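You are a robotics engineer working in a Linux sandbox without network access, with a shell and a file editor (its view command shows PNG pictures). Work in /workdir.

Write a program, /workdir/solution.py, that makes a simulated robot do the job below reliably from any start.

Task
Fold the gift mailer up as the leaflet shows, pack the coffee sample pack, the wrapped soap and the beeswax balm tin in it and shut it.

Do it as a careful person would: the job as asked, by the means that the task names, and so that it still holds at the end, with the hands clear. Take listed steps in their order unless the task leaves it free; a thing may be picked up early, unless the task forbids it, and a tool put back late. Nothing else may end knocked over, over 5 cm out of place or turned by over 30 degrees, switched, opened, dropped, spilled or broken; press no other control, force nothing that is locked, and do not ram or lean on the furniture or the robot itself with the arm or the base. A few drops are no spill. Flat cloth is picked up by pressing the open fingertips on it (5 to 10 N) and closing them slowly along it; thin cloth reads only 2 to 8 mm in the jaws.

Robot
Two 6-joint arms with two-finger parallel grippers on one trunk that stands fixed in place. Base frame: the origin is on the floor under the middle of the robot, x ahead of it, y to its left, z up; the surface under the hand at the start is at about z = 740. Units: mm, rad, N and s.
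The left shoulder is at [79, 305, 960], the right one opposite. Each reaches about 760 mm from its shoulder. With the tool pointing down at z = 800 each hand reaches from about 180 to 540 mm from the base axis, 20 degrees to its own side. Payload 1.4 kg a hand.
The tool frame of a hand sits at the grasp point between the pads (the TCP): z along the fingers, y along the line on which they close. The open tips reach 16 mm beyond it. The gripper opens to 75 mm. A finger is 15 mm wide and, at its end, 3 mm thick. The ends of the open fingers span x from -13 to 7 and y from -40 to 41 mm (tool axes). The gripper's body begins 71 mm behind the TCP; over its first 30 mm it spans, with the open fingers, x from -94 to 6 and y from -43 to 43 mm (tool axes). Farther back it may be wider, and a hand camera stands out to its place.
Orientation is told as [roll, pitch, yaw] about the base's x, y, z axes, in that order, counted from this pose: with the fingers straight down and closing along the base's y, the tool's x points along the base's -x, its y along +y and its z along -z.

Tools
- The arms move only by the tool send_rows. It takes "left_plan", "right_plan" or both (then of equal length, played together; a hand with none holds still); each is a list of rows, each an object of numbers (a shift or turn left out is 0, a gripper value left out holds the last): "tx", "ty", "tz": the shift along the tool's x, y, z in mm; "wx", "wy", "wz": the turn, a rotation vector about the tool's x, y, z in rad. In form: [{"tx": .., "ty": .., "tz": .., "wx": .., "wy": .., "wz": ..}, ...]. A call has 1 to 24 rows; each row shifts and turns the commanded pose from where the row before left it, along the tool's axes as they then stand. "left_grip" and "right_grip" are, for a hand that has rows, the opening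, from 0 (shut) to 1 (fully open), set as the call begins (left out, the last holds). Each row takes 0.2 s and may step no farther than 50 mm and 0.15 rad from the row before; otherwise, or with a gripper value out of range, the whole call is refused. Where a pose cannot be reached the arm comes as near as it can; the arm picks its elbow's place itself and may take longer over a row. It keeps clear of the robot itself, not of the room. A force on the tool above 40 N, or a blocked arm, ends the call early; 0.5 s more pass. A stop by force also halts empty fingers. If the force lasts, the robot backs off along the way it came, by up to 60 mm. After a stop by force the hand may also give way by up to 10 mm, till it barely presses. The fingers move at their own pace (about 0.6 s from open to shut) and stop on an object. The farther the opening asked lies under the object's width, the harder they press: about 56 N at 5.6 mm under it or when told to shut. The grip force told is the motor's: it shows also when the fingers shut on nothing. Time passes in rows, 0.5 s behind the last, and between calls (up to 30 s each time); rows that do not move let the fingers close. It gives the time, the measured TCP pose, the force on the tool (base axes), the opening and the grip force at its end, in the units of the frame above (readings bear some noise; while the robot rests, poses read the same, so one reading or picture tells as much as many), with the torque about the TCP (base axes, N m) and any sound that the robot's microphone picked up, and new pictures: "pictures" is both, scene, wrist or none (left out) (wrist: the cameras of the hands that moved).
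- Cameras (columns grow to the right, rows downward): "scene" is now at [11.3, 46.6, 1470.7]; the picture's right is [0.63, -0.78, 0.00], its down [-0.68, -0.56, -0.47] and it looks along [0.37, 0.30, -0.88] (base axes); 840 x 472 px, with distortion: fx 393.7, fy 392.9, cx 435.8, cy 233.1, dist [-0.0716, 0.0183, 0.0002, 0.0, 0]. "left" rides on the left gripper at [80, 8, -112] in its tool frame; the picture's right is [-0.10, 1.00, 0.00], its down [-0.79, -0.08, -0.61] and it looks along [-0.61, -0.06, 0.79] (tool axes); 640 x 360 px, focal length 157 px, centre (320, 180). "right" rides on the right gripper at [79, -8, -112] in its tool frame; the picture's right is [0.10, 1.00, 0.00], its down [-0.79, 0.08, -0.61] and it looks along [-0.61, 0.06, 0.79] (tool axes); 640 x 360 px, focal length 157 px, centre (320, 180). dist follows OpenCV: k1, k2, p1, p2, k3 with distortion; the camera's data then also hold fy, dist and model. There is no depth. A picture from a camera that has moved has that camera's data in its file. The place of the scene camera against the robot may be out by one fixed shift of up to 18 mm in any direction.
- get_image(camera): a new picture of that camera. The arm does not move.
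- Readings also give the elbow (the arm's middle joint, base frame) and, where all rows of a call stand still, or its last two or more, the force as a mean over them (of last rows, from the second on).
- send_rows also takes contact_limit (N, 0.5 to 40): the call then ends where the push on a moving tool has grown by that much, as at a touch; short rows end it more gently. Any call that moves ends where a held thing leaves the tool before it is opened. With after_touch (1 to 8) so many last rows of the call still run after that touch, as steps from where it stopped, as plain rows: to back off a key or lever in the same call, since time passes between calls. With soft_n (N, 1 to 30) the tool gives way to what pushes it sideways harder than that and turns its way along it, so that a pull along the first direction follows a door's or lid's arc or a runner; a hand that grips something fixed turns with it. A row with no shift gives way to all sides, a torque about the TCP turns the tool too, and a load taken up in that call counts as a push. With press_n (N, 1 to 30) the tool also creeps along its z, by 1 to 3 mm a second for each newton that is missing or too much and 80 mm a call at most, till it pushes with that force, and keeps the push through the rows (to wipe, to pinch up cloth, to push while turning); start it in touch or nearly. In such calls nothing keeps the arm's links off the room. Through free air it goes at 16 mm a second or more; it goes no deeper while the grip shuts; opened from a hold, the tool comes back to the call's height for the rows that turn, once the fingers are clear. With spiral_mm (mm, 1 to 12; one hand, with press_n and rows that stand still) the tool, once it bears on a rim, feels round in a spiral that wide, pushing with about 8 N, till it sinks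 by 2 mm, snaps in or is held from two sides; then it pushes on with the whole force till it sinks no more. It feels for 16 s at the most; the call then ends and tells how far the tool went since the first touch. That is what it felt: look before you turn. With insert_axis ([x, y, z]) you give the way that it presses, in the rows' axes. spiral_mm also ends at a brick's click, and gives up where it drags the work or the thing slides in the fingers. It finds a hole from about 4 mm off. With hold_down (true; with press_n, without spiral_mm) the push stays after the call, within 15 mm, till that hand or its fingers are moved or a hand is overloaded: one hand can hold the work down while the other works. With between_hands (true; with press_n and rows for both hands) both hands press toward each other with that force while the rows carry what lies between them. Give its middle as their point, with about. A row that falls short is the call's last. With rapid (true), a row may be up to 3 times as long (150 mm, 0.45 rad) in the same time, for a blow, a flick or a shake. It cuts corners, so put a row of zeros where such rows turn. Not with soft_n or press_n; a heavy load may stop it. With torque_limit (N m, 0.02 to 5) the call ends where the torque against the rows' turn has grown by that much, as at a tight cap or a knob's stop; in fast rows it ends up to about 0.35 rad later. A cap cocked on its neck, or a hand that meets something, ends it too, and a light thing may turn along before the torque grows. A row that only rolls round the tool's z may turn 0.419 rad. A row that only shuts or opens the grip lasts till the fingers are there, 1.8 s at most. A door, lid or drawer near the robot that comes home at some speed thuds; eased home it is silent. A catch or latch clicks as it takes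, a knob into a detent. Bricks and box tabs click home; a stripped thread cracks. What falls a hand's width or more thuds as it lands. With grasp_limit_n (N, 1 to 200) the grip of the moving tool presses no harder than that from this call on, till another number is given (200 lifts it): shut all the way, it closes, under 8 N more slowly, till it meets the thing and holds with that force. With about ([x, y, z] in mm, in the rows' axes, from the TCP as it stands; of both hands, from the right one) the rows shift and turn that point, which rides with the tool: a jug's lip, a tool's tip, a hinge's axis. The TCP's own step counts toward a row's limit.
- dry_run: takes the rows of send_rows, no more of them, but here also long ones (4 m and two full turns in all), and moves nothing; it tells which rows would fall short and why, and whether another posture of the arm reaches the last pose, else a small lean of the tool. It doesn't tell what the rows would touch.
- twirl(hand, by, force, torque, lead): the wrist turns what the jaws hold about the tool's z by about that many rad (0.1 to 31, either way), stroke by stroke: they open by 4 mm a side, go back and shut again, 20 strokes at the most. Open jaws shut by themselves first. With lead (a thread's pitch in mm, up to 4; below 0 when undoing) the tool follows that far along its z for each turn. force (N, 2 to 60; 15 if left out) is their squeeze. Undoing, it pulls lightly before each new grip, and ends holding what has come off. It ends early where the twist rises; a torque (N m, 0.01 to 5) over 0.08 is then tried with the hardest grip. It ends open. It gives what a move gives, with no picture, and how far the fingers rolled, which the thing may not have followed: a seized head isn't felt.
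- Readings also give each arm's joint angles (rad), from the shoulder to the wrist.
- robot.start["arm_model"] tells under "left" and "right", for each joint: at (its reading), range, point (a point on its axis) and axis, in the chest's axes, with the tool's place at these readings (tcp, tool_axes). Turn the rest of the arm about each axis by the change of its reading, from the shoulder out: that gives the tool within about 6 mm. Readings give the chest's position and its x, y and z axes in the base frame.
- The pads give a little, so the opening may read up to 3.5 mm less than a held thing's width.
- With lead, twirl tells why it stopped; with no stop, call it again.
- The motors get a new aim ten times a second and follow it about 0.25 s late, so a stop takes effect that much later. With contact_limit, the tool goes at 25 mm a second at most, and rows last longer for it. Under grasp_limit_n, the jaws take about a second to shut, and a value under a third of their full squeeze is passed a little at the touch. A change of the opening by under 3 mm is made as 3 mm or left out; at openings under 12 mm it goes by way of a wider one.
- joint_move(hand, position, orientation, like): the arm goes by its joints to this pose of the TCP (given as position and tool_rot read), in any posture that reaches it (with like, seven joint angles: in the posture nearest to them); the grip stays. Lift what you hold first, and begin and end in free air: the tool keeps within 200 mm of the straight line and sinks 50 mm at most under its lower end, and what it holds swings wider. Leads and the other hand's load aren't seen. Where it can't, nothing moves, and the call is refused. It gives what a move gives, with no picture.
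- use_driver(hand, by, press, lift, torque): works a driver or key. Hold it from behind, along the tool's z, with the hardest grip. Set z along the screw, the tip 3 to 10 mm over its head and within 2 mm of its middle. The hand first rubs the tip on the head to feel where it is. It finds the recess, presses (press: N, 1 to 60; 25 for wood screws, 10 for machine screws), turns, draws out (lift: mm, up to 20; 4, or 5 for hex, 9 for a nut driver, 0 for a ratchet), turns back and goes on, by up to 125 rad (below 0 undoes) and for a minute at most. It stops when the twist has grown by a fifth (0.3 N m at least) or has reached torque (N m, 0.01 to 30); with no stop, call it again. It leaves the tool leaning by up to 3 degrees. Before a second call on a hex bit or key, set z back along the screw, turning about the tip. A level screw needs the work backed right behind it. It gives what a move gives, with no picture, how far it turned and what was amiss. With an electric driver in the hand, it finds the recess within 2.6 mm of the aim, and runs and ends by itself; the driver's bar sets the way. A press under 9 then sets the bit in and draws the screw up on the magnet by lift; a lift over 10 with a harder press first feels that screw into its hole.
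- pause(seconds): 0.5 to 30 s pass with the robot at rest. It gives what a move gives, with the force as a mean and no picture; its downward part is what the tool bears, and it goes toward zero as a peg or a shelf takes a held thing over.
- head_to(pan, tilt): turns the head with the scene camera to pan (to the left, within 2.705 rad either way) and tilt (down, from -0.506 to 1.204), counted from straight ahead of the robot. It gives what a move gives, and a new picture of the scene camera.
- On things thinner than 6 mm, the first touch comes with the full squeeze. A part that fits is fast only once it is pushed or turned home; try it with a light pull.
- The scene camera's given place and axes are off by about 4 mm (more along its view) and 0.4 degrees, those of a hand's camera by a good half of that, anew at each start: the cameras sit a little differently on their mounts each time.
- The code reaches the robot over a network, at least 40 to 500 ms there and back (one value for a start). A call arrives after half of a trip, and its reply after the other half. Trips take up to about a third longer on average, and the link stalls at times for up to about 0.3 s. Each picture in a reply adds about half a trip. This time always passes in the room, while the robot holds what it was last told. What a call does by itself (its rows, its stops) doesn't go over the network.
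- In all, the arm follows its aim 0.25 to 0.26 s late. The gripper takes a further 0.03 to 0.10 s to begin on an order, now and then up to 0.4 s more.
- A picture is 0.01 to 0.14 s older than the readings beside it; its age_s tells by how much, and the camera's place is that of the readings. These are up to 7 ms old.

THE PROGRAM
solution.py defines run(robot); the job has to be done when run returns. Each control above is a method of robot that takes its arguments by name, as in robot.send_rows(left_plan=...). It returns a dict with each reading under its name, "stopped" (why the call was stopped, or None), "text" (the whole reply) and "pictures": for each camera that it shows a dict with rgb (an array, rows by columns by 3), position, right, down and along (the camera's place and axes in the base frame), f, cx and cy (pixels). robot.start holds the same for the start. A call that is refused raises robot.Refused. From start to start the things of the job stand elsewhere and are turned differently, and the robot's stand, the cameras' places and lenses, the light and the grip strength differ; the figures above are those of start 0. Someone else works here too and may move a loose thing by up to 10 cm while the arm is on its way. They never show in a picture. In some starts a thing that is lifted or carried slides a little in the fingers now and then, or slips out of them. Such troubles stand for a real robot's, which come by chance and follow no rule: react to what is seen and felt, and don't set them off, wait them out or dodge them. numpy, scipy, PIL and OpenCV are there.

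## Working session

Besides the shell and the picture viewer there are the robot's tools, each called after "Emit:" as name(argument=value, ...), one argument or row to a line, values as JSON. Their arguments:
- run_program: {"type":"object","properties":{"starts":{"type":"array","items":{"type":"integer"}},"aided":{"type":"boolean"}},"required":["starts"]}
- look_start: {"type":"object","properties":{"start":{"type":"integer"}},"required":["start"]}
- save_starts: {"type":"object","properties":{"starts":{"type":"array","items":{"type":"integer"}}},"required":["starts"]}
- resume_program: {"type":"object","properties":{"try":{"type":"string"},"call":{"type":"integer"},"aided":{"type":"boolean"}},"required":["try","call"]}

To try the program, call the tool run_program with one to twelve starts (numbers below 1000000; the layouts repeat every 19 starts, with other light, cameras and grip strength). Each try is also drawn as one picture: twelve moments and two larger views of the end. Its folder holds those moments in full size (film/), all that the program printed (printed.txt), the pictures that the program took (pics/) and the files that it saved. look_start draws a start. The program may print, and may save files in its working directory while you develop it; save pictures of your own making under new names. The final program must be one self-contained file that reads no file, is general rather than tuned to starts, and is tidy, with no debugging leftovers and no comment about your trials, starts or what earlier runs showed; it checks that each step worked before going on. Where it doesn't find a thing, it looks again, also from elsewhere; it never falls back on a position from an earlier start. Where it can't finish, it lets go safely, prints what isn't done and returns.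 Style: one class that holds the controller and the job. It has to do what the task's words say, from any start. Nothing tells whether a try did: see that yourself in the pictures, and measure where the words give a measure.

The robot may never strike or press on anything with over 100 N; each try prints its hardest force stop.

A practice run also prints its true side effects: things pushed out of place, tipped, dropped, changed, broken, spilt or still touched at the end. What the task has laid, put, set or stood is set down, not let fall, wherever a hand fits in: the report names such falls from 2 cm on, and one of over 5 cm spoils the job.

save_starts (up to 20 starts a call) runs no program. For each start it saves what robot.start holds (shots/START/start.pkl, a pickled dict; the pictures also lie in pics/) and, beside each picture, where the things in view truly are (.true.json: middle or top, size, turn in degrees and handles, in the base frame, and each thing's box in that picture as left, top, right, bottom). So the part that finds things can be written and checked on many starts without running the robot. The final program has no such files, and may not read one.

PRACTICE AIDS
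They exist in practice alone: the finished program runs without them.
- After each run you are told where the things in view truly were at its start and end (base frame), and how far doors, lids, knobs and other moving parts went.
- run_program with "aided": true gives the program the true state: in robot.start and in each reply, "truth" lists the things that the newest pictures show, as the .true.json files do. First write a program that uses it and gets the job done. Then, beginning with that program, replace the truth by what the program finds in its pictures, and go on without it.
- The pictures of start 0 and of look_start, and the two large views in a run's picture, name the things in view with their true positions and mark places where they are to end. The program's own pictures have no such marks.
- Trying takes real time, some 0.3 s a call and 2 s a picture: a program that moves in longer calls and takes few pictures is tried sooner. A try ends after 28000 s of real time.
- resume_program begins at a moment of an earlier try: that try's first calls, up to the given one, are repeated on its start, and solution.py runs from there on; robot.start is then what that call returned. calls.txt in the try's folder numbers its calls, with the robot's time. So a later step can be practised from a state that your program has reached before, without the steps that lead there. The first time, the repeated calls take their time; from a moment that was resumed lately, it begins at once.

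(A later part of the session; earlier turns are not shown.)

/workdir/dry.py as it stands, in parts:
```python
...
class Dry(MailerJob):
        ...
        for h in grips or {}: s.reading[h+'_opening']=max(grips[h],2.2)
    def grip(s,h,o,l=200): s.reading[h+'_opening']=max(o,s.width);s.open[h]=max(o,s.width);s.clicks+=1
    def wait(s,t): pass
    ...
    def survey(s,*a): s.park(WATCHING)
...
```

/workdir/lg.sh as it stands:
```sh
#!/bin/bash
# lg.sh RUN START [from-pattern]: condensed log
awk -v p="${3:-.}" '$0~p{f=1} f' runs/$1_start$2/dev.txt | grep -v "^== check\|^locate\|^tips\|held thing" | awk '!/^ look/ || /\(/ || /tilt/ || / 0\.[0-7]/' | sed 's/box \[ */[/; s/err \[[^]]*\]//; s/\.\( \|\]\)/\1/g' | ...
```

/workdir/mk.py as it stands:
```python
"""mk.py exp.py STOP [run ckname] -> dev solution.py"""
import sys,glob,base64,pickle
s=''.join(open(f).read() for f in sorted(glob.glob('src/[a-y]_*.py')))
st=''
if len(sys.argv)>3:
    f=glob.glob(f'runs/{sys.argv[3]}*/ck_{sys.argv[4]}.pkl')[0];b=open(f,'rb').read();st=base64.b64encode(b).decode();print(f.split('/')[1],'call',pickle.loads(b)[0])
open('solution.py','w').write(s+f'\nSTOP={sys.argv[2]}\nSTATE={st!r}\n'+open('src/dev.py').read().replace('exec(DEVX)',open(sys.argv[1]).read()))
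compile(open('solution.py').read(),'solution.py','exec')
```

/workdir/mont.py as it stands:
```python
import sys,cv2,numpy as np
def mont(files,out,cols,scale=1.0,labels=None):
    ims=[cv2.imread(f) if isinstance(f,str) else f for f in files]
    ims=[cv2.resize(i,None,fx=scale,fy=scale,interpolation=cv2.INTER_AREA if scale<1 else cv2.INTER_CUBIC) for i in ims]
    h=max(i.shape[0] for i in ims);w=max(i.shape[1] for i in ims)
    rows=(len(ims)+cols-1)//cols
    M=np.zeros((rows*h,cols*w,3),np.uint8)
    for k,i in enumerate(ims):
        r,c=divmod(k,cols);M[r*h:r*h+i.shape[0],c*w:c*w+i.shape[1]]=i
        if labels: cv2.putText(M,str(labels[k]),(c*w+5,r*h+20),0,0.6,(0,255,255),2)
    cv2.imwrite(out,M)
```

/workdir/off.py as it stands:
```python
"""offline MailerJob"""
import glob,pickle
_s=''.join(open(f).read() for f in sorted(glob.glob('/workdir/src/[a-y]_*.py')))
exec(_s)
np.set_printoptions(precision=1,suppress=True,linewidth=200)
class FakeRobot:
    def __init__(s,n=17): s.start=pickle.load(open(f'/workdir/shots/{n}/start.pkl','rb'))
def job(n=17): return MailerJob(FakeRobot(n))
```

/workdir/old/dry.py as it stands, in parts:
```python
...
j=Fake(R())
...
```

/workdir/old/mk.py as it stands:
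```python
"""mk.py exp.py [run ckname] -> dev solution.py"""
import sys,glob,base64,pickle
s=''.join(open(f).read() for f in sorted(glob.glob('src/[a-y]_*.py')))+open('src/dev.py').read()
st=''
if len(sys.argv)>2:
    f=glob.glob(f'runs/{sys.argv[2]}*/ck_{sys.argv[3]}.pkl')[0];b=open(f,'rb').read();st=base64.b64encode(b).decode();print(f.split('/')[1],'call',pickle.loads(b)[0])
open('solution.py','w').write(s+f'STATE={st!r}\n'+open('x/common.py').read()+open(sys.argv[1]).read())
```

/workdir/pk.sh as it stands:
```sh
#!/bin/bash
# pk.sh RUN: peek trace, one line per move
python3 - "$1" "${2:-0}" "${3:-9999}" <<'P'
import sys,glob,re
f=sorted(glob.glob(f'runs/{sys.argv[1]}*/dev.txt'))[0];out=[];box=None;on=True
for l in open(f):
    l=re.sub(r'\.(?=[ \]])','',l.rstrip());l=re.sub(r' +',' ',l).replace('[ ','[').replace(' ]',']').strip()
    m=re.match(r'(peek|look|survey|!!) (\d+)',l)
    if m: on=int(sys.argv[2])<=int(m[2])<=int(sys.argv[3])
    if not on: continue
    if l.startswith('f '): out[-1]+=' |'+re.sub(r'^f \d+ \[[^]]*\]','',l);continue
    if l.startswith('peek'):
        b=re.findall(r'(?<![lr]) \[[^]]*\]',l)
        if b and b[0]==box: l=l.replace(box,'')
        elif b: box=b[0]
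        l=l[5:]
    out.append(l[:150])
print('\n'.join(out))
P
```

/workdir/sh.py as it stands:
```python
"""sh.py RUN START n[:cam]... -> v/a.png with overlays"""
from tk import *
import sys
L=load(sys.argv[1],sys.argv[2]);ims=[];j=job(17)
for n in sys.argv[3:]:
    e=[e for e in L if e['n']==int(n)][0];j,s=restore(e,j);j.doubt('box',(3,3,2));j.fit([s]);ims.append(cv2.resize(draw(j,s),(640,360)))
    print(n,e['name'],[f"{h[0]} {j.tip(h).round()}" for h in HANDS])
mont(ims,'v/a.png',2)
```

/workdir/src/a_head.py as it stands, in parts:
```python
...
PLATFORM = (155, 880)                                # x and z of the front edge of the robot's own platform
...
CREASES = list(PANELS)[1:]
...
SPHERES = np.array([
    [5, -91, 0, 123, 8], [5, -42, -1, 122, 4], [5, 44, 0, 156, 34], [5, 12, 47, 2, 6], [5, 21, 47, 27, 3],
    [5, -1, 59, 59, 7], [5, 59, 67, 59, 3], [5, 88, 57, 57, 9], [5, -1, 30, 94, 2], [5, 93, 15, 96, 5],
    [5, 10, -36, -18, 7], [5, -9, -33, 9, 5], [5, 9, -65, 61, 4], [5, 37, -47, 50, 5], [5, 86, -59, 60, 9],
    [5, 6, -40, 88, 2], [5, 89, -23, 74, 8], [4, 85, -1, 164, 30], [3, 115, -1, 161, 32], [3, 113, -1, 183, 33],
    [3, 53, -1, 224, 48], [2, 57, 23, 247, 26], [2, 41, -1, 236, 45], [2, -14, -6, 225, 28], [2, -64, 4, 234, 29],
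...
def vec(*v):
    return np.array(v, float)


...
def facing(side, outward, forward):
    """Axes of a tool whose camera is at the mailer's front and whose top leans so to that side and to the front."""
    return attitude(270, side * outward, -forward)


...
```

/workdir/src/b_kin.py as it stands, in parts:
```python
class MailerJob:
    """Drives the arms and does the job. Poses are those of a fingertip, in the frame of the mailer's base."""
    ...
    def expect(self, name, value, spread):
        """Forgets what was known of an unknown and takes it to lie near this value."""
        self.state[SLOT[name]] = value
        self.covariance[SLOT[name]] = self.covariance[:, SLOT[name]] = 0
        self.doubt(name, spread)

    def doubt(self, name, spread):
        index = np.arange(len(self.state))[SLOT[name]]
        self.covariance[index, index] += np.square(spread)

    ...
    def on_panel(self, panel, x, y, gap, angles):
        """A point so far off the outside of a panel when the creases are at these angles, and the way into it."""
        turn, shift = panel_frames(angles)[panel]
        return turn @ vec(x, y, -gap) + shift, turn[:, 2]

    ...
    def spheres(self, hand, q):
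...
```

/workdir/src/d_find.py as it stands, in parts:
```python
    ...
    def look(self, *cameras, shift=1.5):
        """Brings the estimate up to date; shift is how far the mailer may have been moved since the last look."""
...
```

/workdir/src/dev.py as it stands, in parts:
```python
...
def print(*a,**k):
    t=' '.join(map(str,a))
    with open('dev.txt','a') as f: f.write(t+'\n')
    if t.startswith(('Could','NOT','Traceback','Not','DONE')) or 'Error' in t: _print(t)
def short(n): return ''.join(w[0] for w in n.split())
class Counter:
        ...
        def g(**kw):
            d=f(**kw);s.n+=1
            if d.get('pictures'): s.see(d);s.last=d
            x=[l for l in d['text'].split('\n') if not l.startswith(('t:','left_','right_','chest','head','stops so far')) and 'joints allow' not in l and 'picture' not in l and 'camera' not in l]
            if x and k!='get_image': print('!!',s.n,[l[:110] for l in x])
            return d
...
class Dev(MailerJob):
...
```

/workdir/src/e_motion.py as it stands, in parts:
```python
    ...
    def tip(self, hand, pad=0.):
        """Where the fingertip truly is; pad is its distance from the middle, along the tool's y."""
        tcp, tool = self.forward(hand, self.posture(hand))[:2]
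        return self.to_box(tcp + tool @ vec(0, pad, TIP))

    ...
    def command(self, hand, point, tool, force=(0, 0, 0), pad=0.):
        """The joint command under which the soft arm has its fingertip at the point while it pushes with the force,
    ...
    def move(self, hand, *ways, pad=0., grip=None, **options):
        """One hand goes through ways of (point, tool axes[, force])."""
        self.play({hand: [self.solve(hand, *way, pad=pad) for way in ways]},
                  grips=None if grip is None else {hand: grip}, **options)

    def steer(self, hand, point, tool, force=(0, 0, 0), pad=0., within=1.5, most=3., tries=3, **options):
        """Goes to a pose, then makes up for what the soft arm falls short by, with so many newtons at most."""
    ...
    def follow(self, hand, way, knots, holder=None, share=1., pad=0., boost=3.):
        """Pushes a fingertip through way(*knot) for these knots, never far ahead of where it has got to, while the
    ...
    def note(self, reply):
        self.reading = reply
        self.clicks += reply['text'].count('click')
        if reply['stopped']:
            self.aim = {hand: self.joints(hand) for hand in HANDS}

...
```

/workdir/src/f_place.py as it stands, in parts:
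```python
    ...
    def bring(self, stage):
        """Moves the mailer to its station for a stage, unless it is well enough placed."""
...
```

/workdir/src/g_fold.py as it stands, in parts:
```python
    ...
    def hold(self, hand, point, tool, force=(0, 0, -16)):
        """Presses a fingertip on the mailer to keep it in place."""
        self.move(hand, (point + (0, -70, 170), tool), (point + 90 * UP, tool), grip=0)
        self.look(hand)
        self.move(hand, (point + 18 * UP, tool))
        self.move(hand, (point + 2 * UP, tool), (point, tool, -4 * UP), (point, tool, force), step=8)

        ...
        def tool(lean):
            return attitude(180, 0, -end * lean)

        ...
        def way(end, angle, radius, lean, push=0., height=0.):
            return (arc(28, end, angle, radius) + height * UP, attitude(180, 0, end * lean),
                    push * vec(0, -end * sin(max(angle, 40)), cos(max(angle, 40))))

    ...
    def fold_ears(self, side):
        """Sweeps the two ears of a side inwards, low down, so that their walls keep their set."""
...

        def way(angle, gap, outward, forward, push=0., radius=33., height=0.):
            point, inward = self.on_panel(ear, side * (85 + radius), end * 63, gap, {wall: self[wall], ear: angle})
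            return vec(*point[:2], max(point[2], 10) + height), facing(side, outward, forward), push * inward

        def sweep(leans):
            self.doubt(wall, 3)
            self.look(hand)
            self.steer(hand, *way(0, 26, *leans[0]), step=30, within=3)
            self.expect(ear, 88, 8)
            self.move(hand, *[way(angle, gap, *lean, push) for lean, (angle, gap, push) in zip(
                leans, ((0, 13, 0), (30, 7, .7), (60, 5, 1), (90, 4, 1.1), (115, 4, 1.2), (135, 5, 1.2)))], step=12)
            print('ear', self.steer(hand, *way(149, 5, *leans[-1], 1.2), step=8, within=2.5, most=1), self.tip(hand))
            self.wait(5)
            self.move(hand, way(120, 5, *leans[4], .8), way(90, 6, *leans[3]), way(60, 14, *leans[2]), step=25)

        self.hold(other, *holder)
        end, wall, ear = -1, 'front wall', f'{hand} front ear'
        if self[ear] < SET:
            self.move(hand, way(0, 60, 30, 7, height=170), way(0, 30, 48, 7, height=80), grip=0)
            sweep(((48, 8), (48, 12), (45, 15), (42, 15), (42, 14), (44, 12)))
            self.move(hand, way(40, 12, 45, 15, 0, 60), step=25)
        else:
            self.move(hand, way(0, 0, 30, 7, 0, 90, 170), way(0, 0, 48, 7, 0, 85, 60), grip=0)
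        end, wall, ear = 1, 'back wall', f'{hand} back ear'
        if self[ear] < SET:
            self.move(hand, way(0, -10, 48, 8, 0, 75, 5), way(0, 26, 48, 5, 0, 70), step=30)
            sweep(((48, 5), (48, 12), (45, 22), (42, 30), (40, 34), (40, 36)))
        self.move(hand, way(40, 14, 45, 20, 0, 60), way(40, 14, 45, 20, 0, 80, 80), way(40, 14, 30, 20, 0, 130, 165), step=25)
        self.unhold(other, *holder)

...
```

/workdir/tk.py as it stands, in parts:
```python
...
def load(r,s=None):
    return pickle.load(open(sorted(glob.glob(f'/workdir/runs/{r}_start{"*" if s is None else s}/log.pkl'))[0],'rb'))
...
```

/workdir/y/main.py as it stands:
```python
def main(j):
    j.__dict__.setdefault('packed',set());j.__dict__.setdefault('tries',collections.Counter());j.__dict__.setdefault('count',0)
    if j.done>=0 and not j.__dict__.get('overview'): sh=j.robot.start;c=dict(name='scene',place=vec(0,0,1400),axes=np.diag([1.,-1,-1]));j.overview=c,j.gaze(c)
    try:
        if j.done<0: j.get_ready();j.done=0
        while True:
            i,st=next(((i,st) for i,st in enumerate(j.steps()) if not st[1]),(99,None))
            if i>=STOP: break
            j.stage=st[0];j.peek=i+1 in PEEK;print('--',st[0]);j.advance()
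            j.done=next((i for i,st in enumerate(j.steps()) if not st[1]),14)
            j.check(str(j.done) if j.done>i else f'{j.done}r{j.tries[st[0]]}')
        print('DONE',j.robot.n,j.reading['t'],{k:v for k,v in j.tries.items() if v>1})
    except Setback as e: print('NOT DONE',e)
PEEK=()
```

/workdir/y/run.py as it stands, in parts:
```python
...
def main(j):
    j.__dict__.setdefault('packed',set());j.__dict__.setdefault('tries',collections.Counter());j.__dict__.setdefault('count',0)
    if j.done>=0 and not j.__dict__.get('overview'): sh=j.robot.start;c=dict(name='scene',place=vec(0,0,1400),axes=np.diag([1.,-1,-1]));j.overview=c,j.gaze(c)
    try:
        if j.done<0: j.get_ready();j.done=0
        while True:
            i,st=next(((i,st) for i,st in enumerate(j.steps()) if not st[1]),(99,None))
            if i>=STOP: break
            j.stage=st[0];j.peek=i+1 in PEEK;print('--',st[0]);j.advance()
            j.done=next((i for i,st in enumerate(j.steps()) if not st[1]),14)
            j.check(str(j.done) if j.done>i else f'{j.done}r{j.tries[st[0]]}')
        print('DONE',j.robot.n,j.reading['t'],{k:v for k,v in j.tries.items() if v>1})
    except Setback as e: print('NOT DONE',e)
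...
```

```bash
cd /workdir; ./pk.sh 096; awk '/fold in the right ears/{c++} c>=1' runs/095_start2/dev.txt | grep "survey\|check" | head -8 | cut -c1-200; for s in 1 4 5 16; do grep -A14 "fold in the .* ears" runs/095_start$s/dev.txt | grep "^ear\|survey" | tr -s ' ' | cut -c1-150; done
```

```text
71 l [-26 227 96] [371 178 5] fw=24
look 72 l 0.99 box [371 178 5] err [2.1 -1.5 0.5]
74 l [-28 228 14]
76 l [-24 223 12]
78 l [-19 225 11]
80 l [-30 224 2]
82 l [-30 217 2]
84 l [-28 213 2] [371 176 5]
slid [-28 240.2 -1.9] [-27.8 185.9 6.1]
86 l [-29 215 -2]
tips [-28.9 242.5 -2.8] [-29 187.7 -0.7]
edge 46.89999999999998 43.4 14.9
90 l [-28 206 17] [371 175 5] tf=50
93 l [-30 217 31] tf=25
95 l [-33 220 92] [371 175 6] tf=25
look 96 l 0.99 box [371 175 6] err [2.6 -0.6 0.4] tf=25(22)
survey 100 0.98 box [371 175 5] err [3.5 -1.5 0.8] fw=24 tf=25
 survey 153 0.99 box [425. 208. -83.] err [-13.3  -0.3  -0. ] tf=25 
 survey 183 0.99 box [425. 208. -83.] err [-12.4   1.4   0.3] tf=25 
== checkpoint 3r1 183 box [425. 208. -83.] err [-12.4   1.4   0.3] tf=25
 survey 204 0.97 box [437. 221. -71.] err [-12.6   3.8   0.2] tf=25 rfe=76(80) 
== checkpoint 3r2 204 box [437. 221. -71.] err [-12.6   3.8   0.2] tf=25 rfe=76(80)
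 survey 218 0.97 box [421. 202. -83.] err [-13.    3.8   0.5] tf=25 rfe=76(79) rlw=36(-0) 
 survey 238 0.96 box [421. 202. -83.] err [-12.9   4.2   0.5] tf=25 rfe=76 rlw=36(-0) 
== checkpoint 3r3 238 box [421. 202. -83.] err [-12.9   4.2   0.5] tf=25 rfe=76 rlw=36(-0)
 survey 160 0.99 box [416. 199. -84.] err [-5.8 6.1 0.4] tf=26 
ear [-0.4 3.2 -1. ] [ 60.4 -32. 19.5]
ear [-3.8 0.3 0.3] [63.8 30. 19.7]
 survey 191 0.99 box [416. 199. -84.] err [-6.2 4.3 0.4] tf=26 rfe=84 
ear [-0.8 -0.4 -0.2] [-59.2 -29.4 19.8]
ear [ 1. -0. 0.1] [-60.9 32.3 21.7]
 survey 219 0.98 box [416. 199. -84.] err [-6.1 3.2 0.3] lfe=86 lbe=82(86) rfe=84 
 survey 133 0.99 box [391. 210. -83.] err [15.6 -1.3 0.1] tf=20 
ear [ 0.4 1.2 -1.7] [ 59.6 -29.7 19.8]
ear [-0.4 -2.6 -3.6] [60.4 33.1 23.9]
 survey 162 0.99 box [392. 210. -83.] err [15.2 -1.2 0. ] tf=20 
ear [-0.2 0.1 -0. ] [-59.8 -29.6 19.2]
ear [1.6 0.6 0.2] [-61.6 33.5 23. ]
 survey 189 0.99 box [391. 210. -83.] err [16.4 -1.3 -0.1] tf=20 lfe=91 lbe=83(88) 
 survey 213 0.99 box [389. 206. -86.] err [17.2 -0.7 0. ] tf=20 lfe=91 lbe=83(88) 
 survey 144 0.99 box [401. 205. -83.] err [ 6.1 -1.6 -0.2] tf=25 
ear [-1.8 1.1 -0.7] [ 61.7 -29.9 19.1]
ear [-1.5 -2.9 -4.3] [61.5 32.6 23.8]
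 survey 171 0.99 box [401. 204. -83.] err [ 6.3 -1.3 -0.3] tf=25 rfe=82 
ear [ 0.1 0.9 -0.1] [-60. -30.3 19.2]
ear [1.6 1.8 0.3] [-61.6 31.4 22.3]
 survey 198 0.99 box [401. 205. -83.] err [ 7.1 -1.6 -0.4] tf=25 lfe=91 lbe=81(86) rfe=82 
 survey 144 0.98 box [410. 212. -82.] err [ 7. -7.4 -0.8] tf=23 
ear [0.3 2. 1.1] [ 59.6 -30.5 17. ]
ear [ 1. -2.2 -3.8] [58.9 32.1 23.5]
 survey 175 0.98 box [410. 212. -82.] err [ 6.5 -8.8 -1.2] tf=23 
ear [15.8 1.2 13. ] [-75.8 -31.4 7. ]
ear [-0.8 -7.7 -1.1] [-59.1 40.7 23.5]
 survey 207 0.98 box [423. 199. -91.] err [ 6.9 -9.2 -1.1] lfe=20 lbe=90 rfe=88 
 survey 221 0.99 box [409. 210. -83.] err [ 6.3 -8.4 -0.9] tf=23 lfe=20 lbe=90 
ear [-2.5 -3. 4.6] [-57.4 -25. 12.9]
 survey 243 0.98 box [409. 210. -83.] err [ 6.1 -8.7 -0.9] tf=23 lfe=89 lbe=90 
```

```bash
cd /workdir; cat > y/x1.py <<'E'
def main(j):
    j.peek=True
    print({c:round(j[c]) for c in CREASES if abs(j[c])>3})
    try:
        j.fold_ears(1);j.peek=False;j.survey(['right front ear','right back ear'])
        print({c:round(j[c]) for c in CREASES if abs(j[c])>3})
    except Setback as e: print('NOT DONE',e)
E
cat y/base.py y/x1.py > y/x.py; python mk.py y/x.py 3 095_start2 3r1; python dry.py 2>&1 | grep -i "ears"
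```

```text
095_start2 call 388
    j=rehearse();rep={}
  File "/workdir/dry.py", line 34, in rehearse
```

Emit:
resume_program(
  try="095_start2",
  call=183,
  aided=true,
)

```text
start 2: the program ran to its end; ended at 338 s after 3 calls; force stops 0; side effects: none; picture: runs/097_start2/film.png
truly, at the start (base frame, mm): gift mailer middle [369.0, 198.0, 741.0], turned -104.0 degrees; coffee sample pack middle [403.0, -112.0, 756.0], turned -2.0 degrees; gift mailer inside top [373.0, 197.0, 743.0], turned -104.0 degrees; wrapped soap middle [400.0, -199.0, 756.0], turned -2.0 degrees; beeswax balm tin middle [398.0, -272.0, 756.0], turned -2.0 degrees; gift mailer right outer wall middle [342.0, 86.0, 741.0], turned to -0.0 degrees (shut 90.0, open 0.0); gift mailer right front ear middle [272.0, 113.0, 741.0], turned to -0.0 degrees (shut 90.0, open 0.0); gift mailer right wall top middle [335.0, 58.0, 741.0], turned to -0.0 degrees (shut 90.0, open 0.0); gift mailer right inner wall middle [328.0, 29.0, 741.0], turned to 0.0 degrees (shut 90.0, open 0.0); goods board middle [400.0, -187.0, 744.0], turned -2.0 degrees; gift mailer right back ear middle [416.0, 77.0, 741.0], turned to 0.0 degrees (shut 90.0, open 0.0); gift mailer front wall middle [296.0, 216.0, 741.0], turned to 0.0 degrees (shut 90.0, open 0.0); gift mailer back wall middle [443.0, 180.0, 741.0], turned to -0.0 degrees (shut 90.0, open 0.0); gift mailer right lid wing middle [492.0, 69.0, 741.0], turned to 0.0 degrees (shut 90.0, open 0.0); gift mailer lid middle [515.0, 162.0, 741.0], turned to -0.0 degrees (shut 90.0, open 0.0); gift mailer left front ear middle [323.0, 319.0, 741.0], turned to -0.0 degrees (shut 90.0, open 0.0)
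truly, at the end (base frame, mm): gift mailer middle [425.0, 208.0, 741.0], turned -83.0 degrees; coffee sample pack middle [403.0, -112.0, 756.0], turned -2.0 degrees; gift mailer inside top [429.0, 208.0, 743.0], turned -83.0 degrees; wrapped soap middle [400.0, -199.0, 756.0], turned -2.0 degrees; beeswax balm tin middle [398.0, -272.0, 756.0], turned -2.0 degrees; gift mailer lid middle [503.0, 217.0, 837.0], turned to 0.6 degrees (shut 90.0, open 0.0); gift mailer front wall middle [371.0, 201.0, 767.0], turned to 77.0 degrees (shut 90.0, open 0.0); gift mailer left lid wing middle [492.0, 313.0, 838.0], turned to 0.1 degrees (shut 90.0, open 0.0); gift mailer back wall middle [482.0, 215.0, 767.0], turned to 72.4 degrees (shut 90.0, open 0.0); gift mailer tuck flap middle [514.0, 219.0, 905.0], turned to 25.2 degrees (shut 90.0, open 0.0); gift mailer left front ear middle [358.0, 306.0, 766.0], turned to -0.8 degrees (shut 90.0, open 0.0); gift mailer left back ear middle [469.0, 320.0, 765.0], turned to -0.9 degrees (shut 90.0, open 0.0); gift mailer left outer wall middle [411.0, 322.0, 742.0], turned to 0.0 degrees (shut 90.0, open 0.0); gift mailer right front ear middle [402.0, 116.0, 771.0], turned to 79.9 degrees (shut 90.0, open 0.0); gift mailer left wall top middle [407.0, 352.0, 742.0], turned to -0.0 degrees (shut 90.0, open 0.0); gift mailer right lid wing middle [515.0, 122.0, 838.0], turned to -0.3 degrees (shut 90.0, open 0.0)
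truly, parts that move: gift mailer right outer wall turns from 90 (shut) to 0 (open) degrees: -0 at the start, -0 to 0.5 on the way, 0.5 at the end; gift mailer right front ear turns from 90 (shut) to 0 (open) degrees: -0 at the start, -6.4 to 137.6 on the way, 79.9 at the end; gift mailer right wall top turns from 90 (shut) to 0 (open) degrees: -0 at the start, -0 to 0.1 on the way, 0.1 at the end; gift mailer right inner wall turns from 90 (shut) to 0 (open) degrees: 0 at the start, 0 to 0.1 on the way, 0 at the end; gift mailer right back ear turns from 90 (shut) to 0 (open) degrees: 0 at the start, -4.8 to 0.1 on the way, -1 at the end; gift mailer front wall turns from 90 (shut) to 0 (open) degrees: 0 at the start, 0 to 139.2 on the way, 77 at the end; gift mailer back wall turns from 90 (shut) to 0 (open) degrees: -0 at the start, -0.1 to 138 on the way, 72.4 at the end; gift mailer right lid wing turns from 90 (shut) to 0 (open) degrees: 0 at the start, -0.3 to 0.1 on the way, -0.3 at the end
NOT DONE the mailer does not show where it should be
```

```bash
cd /workdir; ./pk.sh 097
```

```text
{'front wall': 90, 'back wall': 91, 'tuck flap': 21, 'left front ear': 90, 'left back ear': 57, 'left outer wall': 90, 'left wall top': 83, 'left inne
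390 l [-30 -4 93] [425 208 -83] fw=77 bw=72 tf=25 rfe=80
look 391 l 0.52 box [425 208 -83] err [-8.6 3.1 -0.5] fw=77(90) bw=72(91) tf=25(21) lfe=-1(90) lbe=-1(57) low=0(90) lwt=-0(83)
NOT DONE the mailer does not show where it should be
```

```bash
cd /workdir; sed -i "s/j.check(str(j.done) if j.done>i else f'{j.done}r{j.tries\[st\[0\]\]}')/j.check(str(j.robot.n))/" y/main.py; cat y/base.py y/main.py > y/run.py; sed -i "s/def grip(s,h,o,l=200): s.reading\[h+'_opening'\]=max(o,s.width)/def grip(s,h,o,l=200): s.reading[h+'_grip_force']=9;s.reading[h+'_opening']=max(o,s.width)/" dry.py; python dry.py | grep ears; cat > y/x1.py <<'E'
def main(j):
    j.bring('sides')
    j.peek=True
    print({short(c):round(j[c]) for c in CREASES if abs(j[c])>3})
    try:
        j.fold_ears(1);j.peek=False;j.survey(['right front ear','right back ear'])
        print({short(c):round(j[c]) for c in CREASES if abs(j[c])>3})
    except Setback as e: print('NOT DONE',e)
E
cat y/base.py y/x1.py > y/x.py; python mk.py y/x.py 3 095_start2 3; grep -n "look 16\|look 17" runs/095_start2/dev.txt | head; python sh.py 095 2 168
```

```text
fold in the right ears 22 80 1 right [60. 30. 20.] 1.0
fold in the left ears 17 35 0 left [-60.  30.  20.] 1.0
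fold in the right ears
fold in the left ears
095_start2 call 140
4: look 16 l r 1.00 box [323. 179. -57.] err [-12.2   0.3  -0.5] 
42: look 168 r 0.98 box [425. 208. -83.] err [-11.5   1.8  -0.1] fw=77(81)
168 right ['l [-31. -12.   1.]', 'r [156.  73.   6.]']
```

View /workdir/v/a.png

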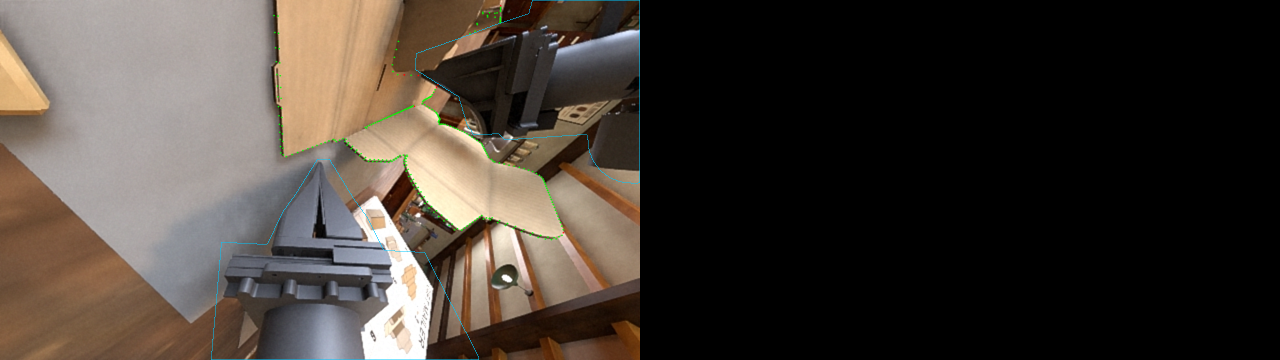

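Emit:
resume_program(
  try="095_start2",
  call=140,
  aided=true,
)

```text
start 2: the program ran to its end; ended at 331 s after 62 calls; force stops 0; side effects: none; picture: runs/098_start2/film.png
truly, at the start (base frame, mm): gift mailer middle [369.0, 198.0, 741.0], turned -104.0 degrees; coffee sample pack middle [403.0, -112.0, 756.0], turned -2.0 degrees; gift mailer inside top [373.0, 197.0, 743.0], turned -104.0 degrees; wrapped soap middle [400.0, -199.0, 756.0], turned -2.0 degrees; beeswax balm tin middle [398.0, -272.0, 756.0], turned -2.0 degrees; gift mailer right outer wall middle [342.0, 86.0, 741.0], turned to -0.0 degrees (shut 90.0, open 0.0); gift mailer right front ear middle [272.0, 113.0, 741.0], turned to -0.0 degrees (shut 90.0, open 0.0); gift mailer right wall top middle [335.0, 58.0, 741.0], turned to -0.0 degrees (shut 90.0, open 0.0); gift mailer right inner wall middle [328.0, 29.0, 741.0], turned to 0.0 degrees (shut 90.0, open 0.0); goods board middle [400.0, -187.0, 744.0], turned -2.0 degrees; gift mailer right back ear middle [416.0, 77.0, 741.0], turned to 0.0 degrees (shut 90.0, open 0.0); gift mailer front wall middle [296.0, 216.0, 741.0], turned to 0.0 degrees (shut 90.0, open 0.0); gift mailer back wall middle [443.0, 180.0, 741.0], turned to -0.0 degrees (shut 90.0, open 0.0); gift mailer right lid wing middle [492.0, 69.0, 741.0], turned to 0.0 degrees (shut 90.0, open 0.0); gift mailer lid middle [515.0, 162.0, 741.0], turned to -0.0 degrees (shut 90.0, open 0.0); gift mailer left front ear middle [323.0, 319.0, 741.0], turned to -0.0 degrees (shut 90.0, open 0.0)
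truly, at the end (base frame, mm): gift mailer middle [424.0, 207.0, 741.0], turned -83.0 degrees; coffee sample pack middle [403.0, -112.0, 756.0], turned -2.0 degrees; gift mailer inside top [428.0, 208.0, 743.0], turned -83.0 degrees; wrapped soap middle [400.0, -199.0, 756.0], turned -2.0 degrees; beeswax balm tin middle [398.0, -272.0, 756.0], turned -2.0 degrees; gift mailer left lid wing middle [504.0, 315.0, 832.0], turned to 0.1 degrees (shut 90.0, open 0.0); gift mailer left inner wall middle [402.0, 380.0, 742.0], turned to -0.0 degrees (shut 90.0, open 0.0); gift mailer left front ear middle [356.0, 305.0, 766.0], turned to -0.8 degrees (shut 90.0, open 0.0); gift mailer left wall top middle [406.0, 351.0, 742.0], turned to -0.0 degrees (shut 90.0, open 0.0); goods board middle [400.0, -187.0, 744.0], turned -2.0 degrees; gift mailer left back ear middle [470.0, 320.0, 764.0], turned to -0.9 degrees (shut 90.0, open 0.0); gift mailer left outer wall middle [409.0, 322.0, 742.0], turned to 0.0 degrees (shut 90.0, open 0.0); gift mailer right inner wall middle [447.0, 35.0, 742.0], turned to 0.0 degrees (shut 90.0, open 0.0); gift mailer tuck flap middle [538.0, 222.0, 897.0], turned to 25.2 degrees (shut 90.0, open 0.0); gift mailer right wall top middle [443.0, 64.0, 742.0], turned to 0.1 degrees (shut 90.0, open 0.0); gift mailer right front ear middle [402.0, 115.0, 771.0], turned to 80.1 degrees (shut 90.0, open 0.0)
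truly, parts that move: gift mailer right outer wall turns from 90 (shut) to 0 (open) degrees: -0 at the start, -0 to 0.6 on the way, 0.6 at the end; gift mailer right front ear turns from 90 (shut) to 0 (open) degrees: -0 at the start, -6.4 to 137.4 on the way, 80.1 at the end; gift mailer right wall top turns from 90 (shut) to 0 (open) degrees: -0 at the start, -0 to 0.1 on the way, 0.1 at the end; gift mailer right inner wall turns from 90 (shut) to 0 (open) degrees: 0 at the start, 0 to 0.1 on the way, 0 at the end; gift mailer right back ear turns from 90 (shut) to 0 (open) degrees: 0 at the start, -4.8 to 138.1 on the way, 80.8 at the end; gift mailer front wall turns from 90 (shut) to 0 (open) degrees: 0 at the start, 0 to 139.2 on the way, 77.1 at the end; gift mailer back wall turns from 90 (shut) to 0 (open) degrees: -0 at the start, -0.1 to 138 on the way, 64.2 at the end; gift mailer right lid wing turns from 90 (shut) to 0 (open) degrees: 0 at the start, 0 to 0.7 on the way, 0.7 at the end
```

```bash
cd /workdir; ./pk.sh 098
```

```text
look 143 l 0.98 box [372 188 8] err [-12.5 -0.6 0]
survey 153 0.99 box [424 207 -83] err [-13.2 -0.7 0] tf=25
{'fw': 82, 'bw': 78, 'tf': 24}
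155 l [-30 -5 93] [424 207 -83] fw=81 bw=78 tf=25
look 156 l 0.98 box [424 207 -83] err [-13.4 -0.6 0.1]
158 l [-29 -2 23] fw=81 bw=78
160 l [-31 -8 1] fw=81 bw=78
162 r [117 -79 93] fw=81 bw=78
look 163 r 0.99 box [424 207 -83] err [-13.8 -0.5 -0.6]
165 r [116 -77 14] fw=81 bw=78
167 r [119 -77 11] fw=81 bw=78
169 r [68 -24 19] fw=81 bw=78 rfe=120
171 r [61 -30 20] fw=77 bw=78 rfe=137
ear [-0.7 0.9 -1.6] [60.7 -29.6 20]
174 r [115 -31 13] fw=77 bw=78 rfe=80
176 r [139 -22 15] fw=77 bw=78 rfe=80
178 r [155 77 8] fw=77 bw=78
look 179 r 0.97 box [424 207 -83] err [-13.4 0.2 -0.2] fw=77(82)
181 r [120 75 6] fw=77 bw=78 rfe=80
183 r [117 83 15] fw=77 bw=78
185 r [118 78 7] fw=77 bw=78
187 r [79 36 20] [424 208 -82] fw=77 bw=80 rfe=80 rbe=106
189 r [69 37 19] fw=77 bw=64 rfe=80 rbe=133
191 r [61 31 20] fw=77 bw=64 rfe=80 rbe=138
ear [-1.3 -1.1 0] [61.3 31.1 19.8]
194 r [115 33 24] fw=77 bw=64 rfe=80 rbe=81
196 r [195 -18 190] fw=77 bw=64 rfe=80 rbe=81
198 l [-30 -71 174] [424 207 -83] fw=77 bw=64 tf=25 rfe=80 rbe=81
survey 202 0.99 box [424 207 -83] err [-12.9 -0.6 0.4] tf=25 rfe=80(83)
{'fw': 78, 'bw': 65, 'tf': 26, 'rfe': 83, 'rbe': 81}
```

```bash
cd /workdir; cat > t36.py <<'E'
from tk import *
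import sys
L=load(sys.argv[1],sys.argv[2]);j=job(17)
for e in L:
    if int(sys.argv[3])<=e['n']<=int(sys.argv[4]):
        j.state=e['state'];print(e['n'],e['name'],{short(c):round(j[c]) for c in CREASES if abs(j[c])>3},{short(n):round(t['now']) for n,t in e['truth'].items() if n in CREASES and abs(t['now'])>3})
E
python t36.py 095 2 168 207; sed -n 168,176p runs/095_start2/calls.txt | cut -c1-200
```

```text
168 right {'fw': 82, 'bw': 76, 'tf': 23, 'rfe': 88} {'fw': 77, 'bw': 76}
181 scene {'fw': 81, 'bw': 77, 'tf': 25, 'rfe': 86, 'rbe': 88} {'tf': 25}
182 left {'fw': 81, 'bw': 77, 'tf': 25, 'rfe': 86, 'rbe': 88} {'tf': 25}
183 right {'fw': 81, 'bw': 77, 'tf': 25, 'rfe': 86, 'rbe': 88} {'tf': 25}
185 left {'fw': 78, 'bw': 73, 'tf': 27, 'rfe': 84} {'fw': 77, 'bw': 72, 'tf': 25, 'rfe': 80}
190 right {'fw': 78, 'bw': 73, 'tf': 27, 'rfe': 81} {'fw': 77, 'bw': 72}
202 scene {'fw': 78, 'bw': 74, 'tf': 27, 'rfe': 80, 'rbe': 88} {'tf': 25, 'rfe': 76}
203 left {'fw': 78, 'bw': 74, 'tf': 27, 'rfe': 80, 'rbe': 88} {'tf': 25, 'rfe': 76}
204 right {'fw': 78, 'bw': 74, 'tf': 27, 'rfe': 80, 'rbe': 88} {'tf': 25, 'rfe': 76}
207 left {'fw': 76, 'bw': 81, 'tf': 26, 'rfe': 80} {'fw': 75, 'tf': 25, 'bw': 80, 'rfe': 76, 'rlw': 36}
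168 309.2 s get_image
169 310.4 s send_rows
170 311.5 s send_rows
171 312.4 s send_rows
172 315.9 s send_rows
173 317.1 s send_rows
174 318.2 s send_rows
175 319.1 s send_rows
176 324.7 s pause
```

```bash
cd /workdir; python - <<'E'
p='y/base.py';s=open(p).read()
s+='''def _note(s,r):
    MailerJob.note(s,r)
    with open('trace.txt','a') as f: f.write(f"{s.robot.n} l {s.tip('left').round()} r {s.tip('right').round()} {r['left_opening']} {r['right_opening']}\\n")
Dev.note=_note
'''
open(p,'w').write(s)
from tk import *
L=load('095','2');e=[e for e in L if e['n']==168][0]
n,st=pickle.load(open('runs/095_start2/ck_3.pkl','rb'));st['state']=e['state'];st['covariance']=e['cov'].astype(float)
pickle.dump((170,st),open('runs/095_start2/ck_170.pkl','wb'))
E
cat y/base.py y/main.py > y/run.py; cat > y/x1.py <<'E'
def main(j):
    print(j.tip('left'),j.tip('right'),j.tool('right'))
    j.look('right','left')
    print(j.tip('left'),j.tip('right'))
E
cat y/base.py y/x1.py > y/x.py; python mk.py y/x.py 3 095_start2 170
```

```text
095_start2 call 170
```

Emit:
resume_program(
  try="095_start2",
  call=170,
  aided=true,
)

```text
start 2: the program ran to its end; ended at 312 s after 2 calls; force stops 0; side effects: parcel box is still touched; picture: runs/099_start2/film.png
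truly, at the start (base frame, mm): gift mailer middle [369.0, 198.0, 741.0], turned -104.0 degrees; coffee sample pack middle [403.0, -112.0, 756.0], turned -2.0 degrees; gift mailer inside top [373.0, 197.0, 743.0], turned -104.0 degrees; wrapped soap middle [400.0, -199.0, 756.0], turned -2.0 degrees; beeswax balm tin middle [398.0, -272.0, 756.0], turned -2.0 degrees; gift mailer right outer wall middle [342.0, 86.0, 741.0], turned to -0.0 degrees (shut 90.0, open 0.0); gift mailer right front ear middle [272.0, 113.0, 741.0], turned to -0.0 degrees (shut 90.0, open 0.0); gift mailer right wall top middle [335.0, 58.0, 741.0], turned to -0.0 degrees (shut 90.0, open 0.0); gift mailer right inner wall middle [328.0, 29.0, 741.0], turned to 0.0 degrees (shut 90.0, open 0.0); goods board middle [400.0, -187.0, 744.0], turned -2.0 degrees; gift mailer right back ear middle [416.0, 77.0, 741.0], turned to 0.0 degrees (shut 90.0, open 0.0); gift mailer front wall middle [296.0, 216.0, 741.0], turned to 0.0 degrees (shut 90.0, open 0.0); gift mailer back wall middle [443.0, 180.0, 741.0], turned to -0.0 degrees (shut 90.0, open 0.0); gift mailer right lid wing middle [492.0, 69.0, 741.0], turned to 0.0 degrees (shut 90.0, open 0.0); gift mailer lid middle [515.0, 162.0, 741.0], turned to -0.0 degrees (shut 90.0, open 0.0); gift mailer left front ear middle [323.0, 319.0, 741.0], turned to -0.0 degrees (shut 90.0, open 0.0)
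truly, at the end (base frame, mm): gift mailer middle [425.0, 208.0, 741.0], turned -83.0 degrees; coffee sample pack middle [403.0, -112.0, 756.0], turned -2.0 degrees; gift mailer inside top [429.0, 208.0, 743.0], turned -83.0 degrees; gift mailer right back ear middle [493.0, 109.0, 766.0], turned to -0.9 degrees (shut 90.0, open 0.0); gift mailer front wall middle [370.0, 201.0, 767.0], turned to 77.0 degrees (shut 90.0, open 0.0); gift mailer back wall middle [480.0, 214.0, 767.0], turned to 75.6 degrees (shut 90.0, open 0.0); gift mailer right wall top middle [443.0, 64.0, 742.0], turned to 0.1 degrees (shut 90.0, open 0.0); gift mailer right outer wall middle [439.0, 94.0, 742.0], turned to 0.5 degrees (shut 90.0, open 0.0); gift mailer left outer wall middle [411.0, 322.0, 742.0], turned to 0.0 degrees (shut 90.0, open 0.0); gift mailer left front ear middle [357.0, 306.0, 766.0], turned to -0.8 degrees (shut 90.0, open 0.0); gift mailer right lid wing middle [511.0, 121.0, 839.0], turned to 0.1 degrees (shut 90.0, open 0.0); gift mailer right inner wall middle [446.0, 35.0, 742.0], turned to 0.0 degrees (shut 90.0, open 0.0); gift mailer left back ear middle [467.0, 320.0, 766.0], turned to -0.9 degrees (shut 90.0, open 0.0); gift mailer left wall top middle [407.0, 351.0, 742.0], turned to -0.0 degrees (shut 90.0, open 0.0); gift mailer lid middle [499.0, 217.0, 839.0], turned to -0.6 degrees (shut 90.0, open 0.0); gift mailer right front ear middle [402.0, 116.0, 771.0], turned to 79.9 degrees (shut 90.0, open 0.0)
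truly, parts that move: gift mailer right outer wall turns from 90 (shut) to 0 (open) degrees: -0 at the start, -0 to 0.5 on the way, 0.5 at the end; gift mailer right front ear turns from 90 (shut) to 0 (open) degrees: -0 at the start, -0.8 to 137.6 on the way, 79.9 at the end; gift mailer right wall top turns from 90 (shut) to 0 (open) degrees: -0 at the start, -0 to 0.1 on the way, 0.1 at the end; gift mailer right inner wall turns from 90 (shut) to 0 (open) degrees: 0 at the start, 0 to 0 on the way, 0 at the end; gift mailer right back ear turns from 90 (shut) to 0 (open) degrees: 0 at the start, -1 to 0 on the way, -0.9 at the end; gift mailer front wall turns from 90 (shut) to 0 (open) degrees: 0 at the start, 0 to 83 on the way, 77 at the end; gift mailer back wall turns from 90 (shut) to 0 (open) degrees: -0 at the start, -0 to 78.1 on the way, 75.6 at the end; gift mailer right lid wing turns from 90 (shut) to 0 (open) degrees: 0 at the start, 0 to 0.1 on the way, 0.1 at the end
```

```bash
cd /workdir; cat runs/099_start2/dev.txt; python sh.py 099 2 171 172
```

```text
[-31.7  -8.4   1.1] [118.   81.9   9. ] [[-0.  -0.7 -0.7]
 [-1.  -0.   0.1]
 [-0.1  0.7 -0.7]]
 look 172 r l 0.98 box [425. 208. -83.] err [-14.1   3.4   0.5] 
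[-30.2  -3.6   4.3] [122.3  78.4   9.5]
171 right ['l [-27. -10.   1.]', 'r [124.  78.  10.]']
172 left ['l [-31.  -3.   4.]', 'r [119.  84.   8.]']
```

View /workdir/v/a.png

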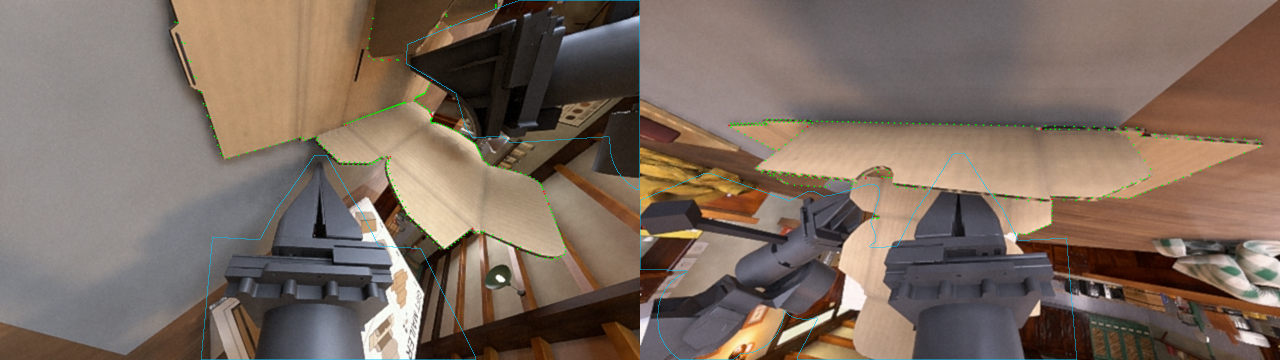

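```bash
cd /workdir; ls runs | tail -3
```

```text
097_start2
098_start2
099_start2
```

```bash
cd /workdir; python - <<'E'
p='src/g_fold.py';s=open(p).read()
old=s[s.index("        def way(angle, gap, outward, forward, push=0., radius=33., height=0.):"):s.index("        self.hold(other, *holder)\n        end, wall, ear = -1")]
new='''        def way(angle, gap, outward, forward, push=0., radius=33., height=0.):
            point, inward = self.on_panel(ear, side * (85 + radius), end * 65, gap, {wall: self[wall], ear: angle})
            return vec(*point[:2], max(point[2], 14) + height), facing(side, outward, forward), push * inward

        def sweep(leans):
            self.doubt(wall, 3)
            self.look(hand)
            self.steer(hand, *way(0, 24, *leans[0], 0, 26), step=30, within=3, tries=2)
            self.look(hand)
            self.expect(ear, 88, 8)
            knots = (0, 20, 0, 25), (3, 10, .3, 25), (30, 7, .9, 27), (90, 4, 1.1, 32), (120, 4, 1.2, 33), (151, 5, 1.2, 33)
            print('ear', self.follow(hand, way, [(*knot[:2], *lean, *knot[2:]) for knot, lean in zip(knots, leans)], boost=1.5), self.tip(hand))
            self.wait(5)
            self.move(hand, way(120, 5, *leans[4], .8), way(90, 6, *leans[3]), way(60, 14, *leans[2]), step=25)

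'''
s=s.replace(old,new)
s=s.replace("sweep(((48, 8), (48, 12), (45, 15), (42, 15), (42, 14), (44, 12)))","sweep(((48, 8), (48, 8), (48, 12), (42, 15), (42, 14), (44, 12)))")
s=s.replace("sweep(((48, 5), (48, 12), (45, 22), (42, 30), (40, 34), (40, 36)))","sweep(((48, 5), (48, 5), (48, 12), (42, 30), (40, 34), (40, 36)))")
open(p,'w').write(s)
E
echo == 4; ./lg.sh 095 4 "roll the left" | head -24 | cut -c1-170; echo == 1; ./lg.sh 095 1 "fold in the right wing" | head -40; echo == 5;  ./lg.sh 095 5 "shut the lid"
```

```text
== 4
-- roll the left side wall
!! 203 ["left hand out of reach, approached as far as the arm can: row 3 (row 3: the arm would meet the robot's body; s"]
!! 204 ["left hand out of reach, approached as far as the arm can: row 1 (row 1: the arm would meet the robot's body; s"]
Could not roll the left side wall this time: an arm was stopped.
 survey 213 0.99 [389 206 -86] tf=20 lfe=91 lbe=83(88) 
-- roll the left side wall
 look 215 r 0.98 [389 206 -86] 
square [-27.6 -43 50.6]
!! 233 ["left hand out of reach, approached as far as the arm can: row 3 (row 3: the arm would meet the robot's body; s"]
!! 234 ["left hand out of reach, approached as far as the arm can: row 1 (row 1: the arm would meet the robot's body; s"]
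Could not roll the left side wall this time: an arm was stopped.
!! 236 ["left hand out of reach, approached as far as the arm can: row 1 (row 1: the arm would meet the robot's body; s"]
!! 237 ["left hand out of reach, approached as far as the arm can: row 1 (row 1: the arm would meet the robot's body; s"]
NOT DONE an arm was stopped
== 1
-- fold in the right wing
 look 430 l 0.96 [410 100 -83] lwt=81(87) liw=98(101)
 look 439 r 0.99 [409 100 -83] lwt=81(87) liw=98(102)
wing True
 survey 465 0.97 [410 99 -82] fw=90 bw=90 tf=25 lwt=81(86) rlw=89(85) row=90 rwt=85 riw=94 
-- crease the tuck flap
 look 467 l 0.98 [410 99 -82] lwt=81(86) liw=98(102) rlw=89(86)
 look 477 r 1.00 [408 100 -82] lwt=81(86) liw=98(102) rlw=89(86)
tuck True
 survey 500 0.97 [407 100 -83] fw=90 bw=90 tf=71(68) lwt=81(86) rlw=89(86) row=90 rwt=85 riw=94 
-- fold in the left wing
 look 502 r 0.98 [407 100 -83] tf=71(68) lwt=81(86) rlw=89(85)
 look 512 l 0.91 [406 100 -83] lwt=81(86) rlw=89(85)
wing True
 survey 539 0.97 [405 100 -83] fw=90 bw=90 tf=67 llw=94 lwt=81(85) rlw=89(86) row=90 rwt=85 riw=94 
-- shut the lid
 look 541 l 0.95 [405 100 -84] lwt=81(85) liw=98(103) rlw=89(85)
 look 547 r 0.97 [405 100 -84] lwt=82(85) liw=98(103) rlw=89(85)
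down False
 survey 590 0.94 [405 99 -84] fw=90 bw=91 l=79 tf=99 llw=94 low=90 lwt=84 liw=95(104) rlw=89(85) row=90 rwt=85 riw=94 
-- shut the lid
 look 592 l 0.87 liw=95(104) rlw=89(85)
 look 598 r 0.99 liw=95(104) rlw=89(85)
down True
 survey 626 0.98 fw=89 bw=91 l=91 low=90 lwt=84 liw=95(104) rlw=89(85) row=90 rwt=85 riw=94 
DONE 626 1079.2 {'prise up the front wall': 2, 'shut the lid': 2}
== 5
-- shut the lid
 look 526 l 0.96 [387 112 -82] lwt=81(87) rlw=88(85)
 look 532 r 0.97 [387 112 -83] lwt=81(87) rlw=88(85)
down False
 survey 576 0.97 [387 110 -82] fw=90(93) l=79 tf=99(94) llw=94 low=90 lwt=81(87) liw=98(101) rlw=88(85) row=90 rwt=83 riw=96 
-- shut the lid
 look 578 l 0.90 [387 110 -82] fw=90(93) tf=99(94) lwt=81(87) liw=98(101) rlw=88(85)
 look 584 r 1.00 fw=90(93) tf=99(94) lwt=81(87) liw=98(101) rlw=88(85)
down True
 survey 612 0.96 fw=89 l=92 tf=88(94) low=90 lwt=81(87) liw=98(101) rlw=89(85) row=90 rwt=83 riw=96 
DONE 612 1063.9 {'prise up the tuck flap': 2, 'shut the lid': 2}
```

```bash
cd /workdir; grep "^!! 20[34]\|^!! 236" runs/095_start4/dev.txt | cut -c1-250; cat > t37.py <<'E'
from tk import *
import sys
r,s,a,b=sys.argv[1:5];a=int(a);b=int(b)
L=load(r,s);W=pickle.load(open(f'runs/{r}_start{s}/ways.pkl','rb'));j=job(int(s)%19)
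np.set_printoptions(precision=0,suppress=True)
for st,n,h,way,pad in W:
    if a<=n<=b:
        e=[e for e in L if e['n']<=n][-1];j.state=e['state']
        q,room=j.command(h,*way,pad=pad);c=j.spheres(h,q);g=np.linalg.norm(np.maximum(c[:,[0,2]]-PLATFORM,0),axis=1)-SPHERES[:,4]
        print(n,h,np.array(way[0]),'q',np.degrees(q),'room',round(room),'plat',round(g.min()),g.argmin(),c[g.argmin()])
print(j['box'],j['left'],j['right'])
E
python t37.py 095 4 198 204
```

```text
!! 203 ["left hand out of reach, approached as far as the arm can: row 3 (row 3: the arm would meet the robot's body; s"]
!! 204 ["left hand out of reach, approached as far as the arm can: row 1 (row 1: the arm would meet the robot's body; s"]
!! 236 ["left hand out of reach, approached as far as the arm can: row 1 (row 1: the arm would meet the robot's body; s"]
198 right [60. 46. 93.] q [ 37.  56.  76.  12.  42. -38.] room 38 plat 221 6 [379.  96. 888.]
199 right [60. 46. 93.] q [ 37.  56.  76.  11.  41. -38.] room 38 plat 221 6 [379.  98. 894.]
200 left [ -30. -106.  179.] q [  5. -28. 142.  37.  77.   9.] room 33 plat 101 0 [138. 261. 989.]
200 left [-30. -80.  84.] q [  4.  -9. 154.   6.  76.   8.] room -1 plat 8 0 [164. 264. 893.]
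202 left [-30. -72.  39.] q [  4.   5. 157. -11.  76.   8.] room 0 plat 10 0 [173. 263. 847.]
[409. 209. -83.] [-0. -1.  1. -5.  1.  7.] [-0.  1. -0. -3. -0.  0.]
```

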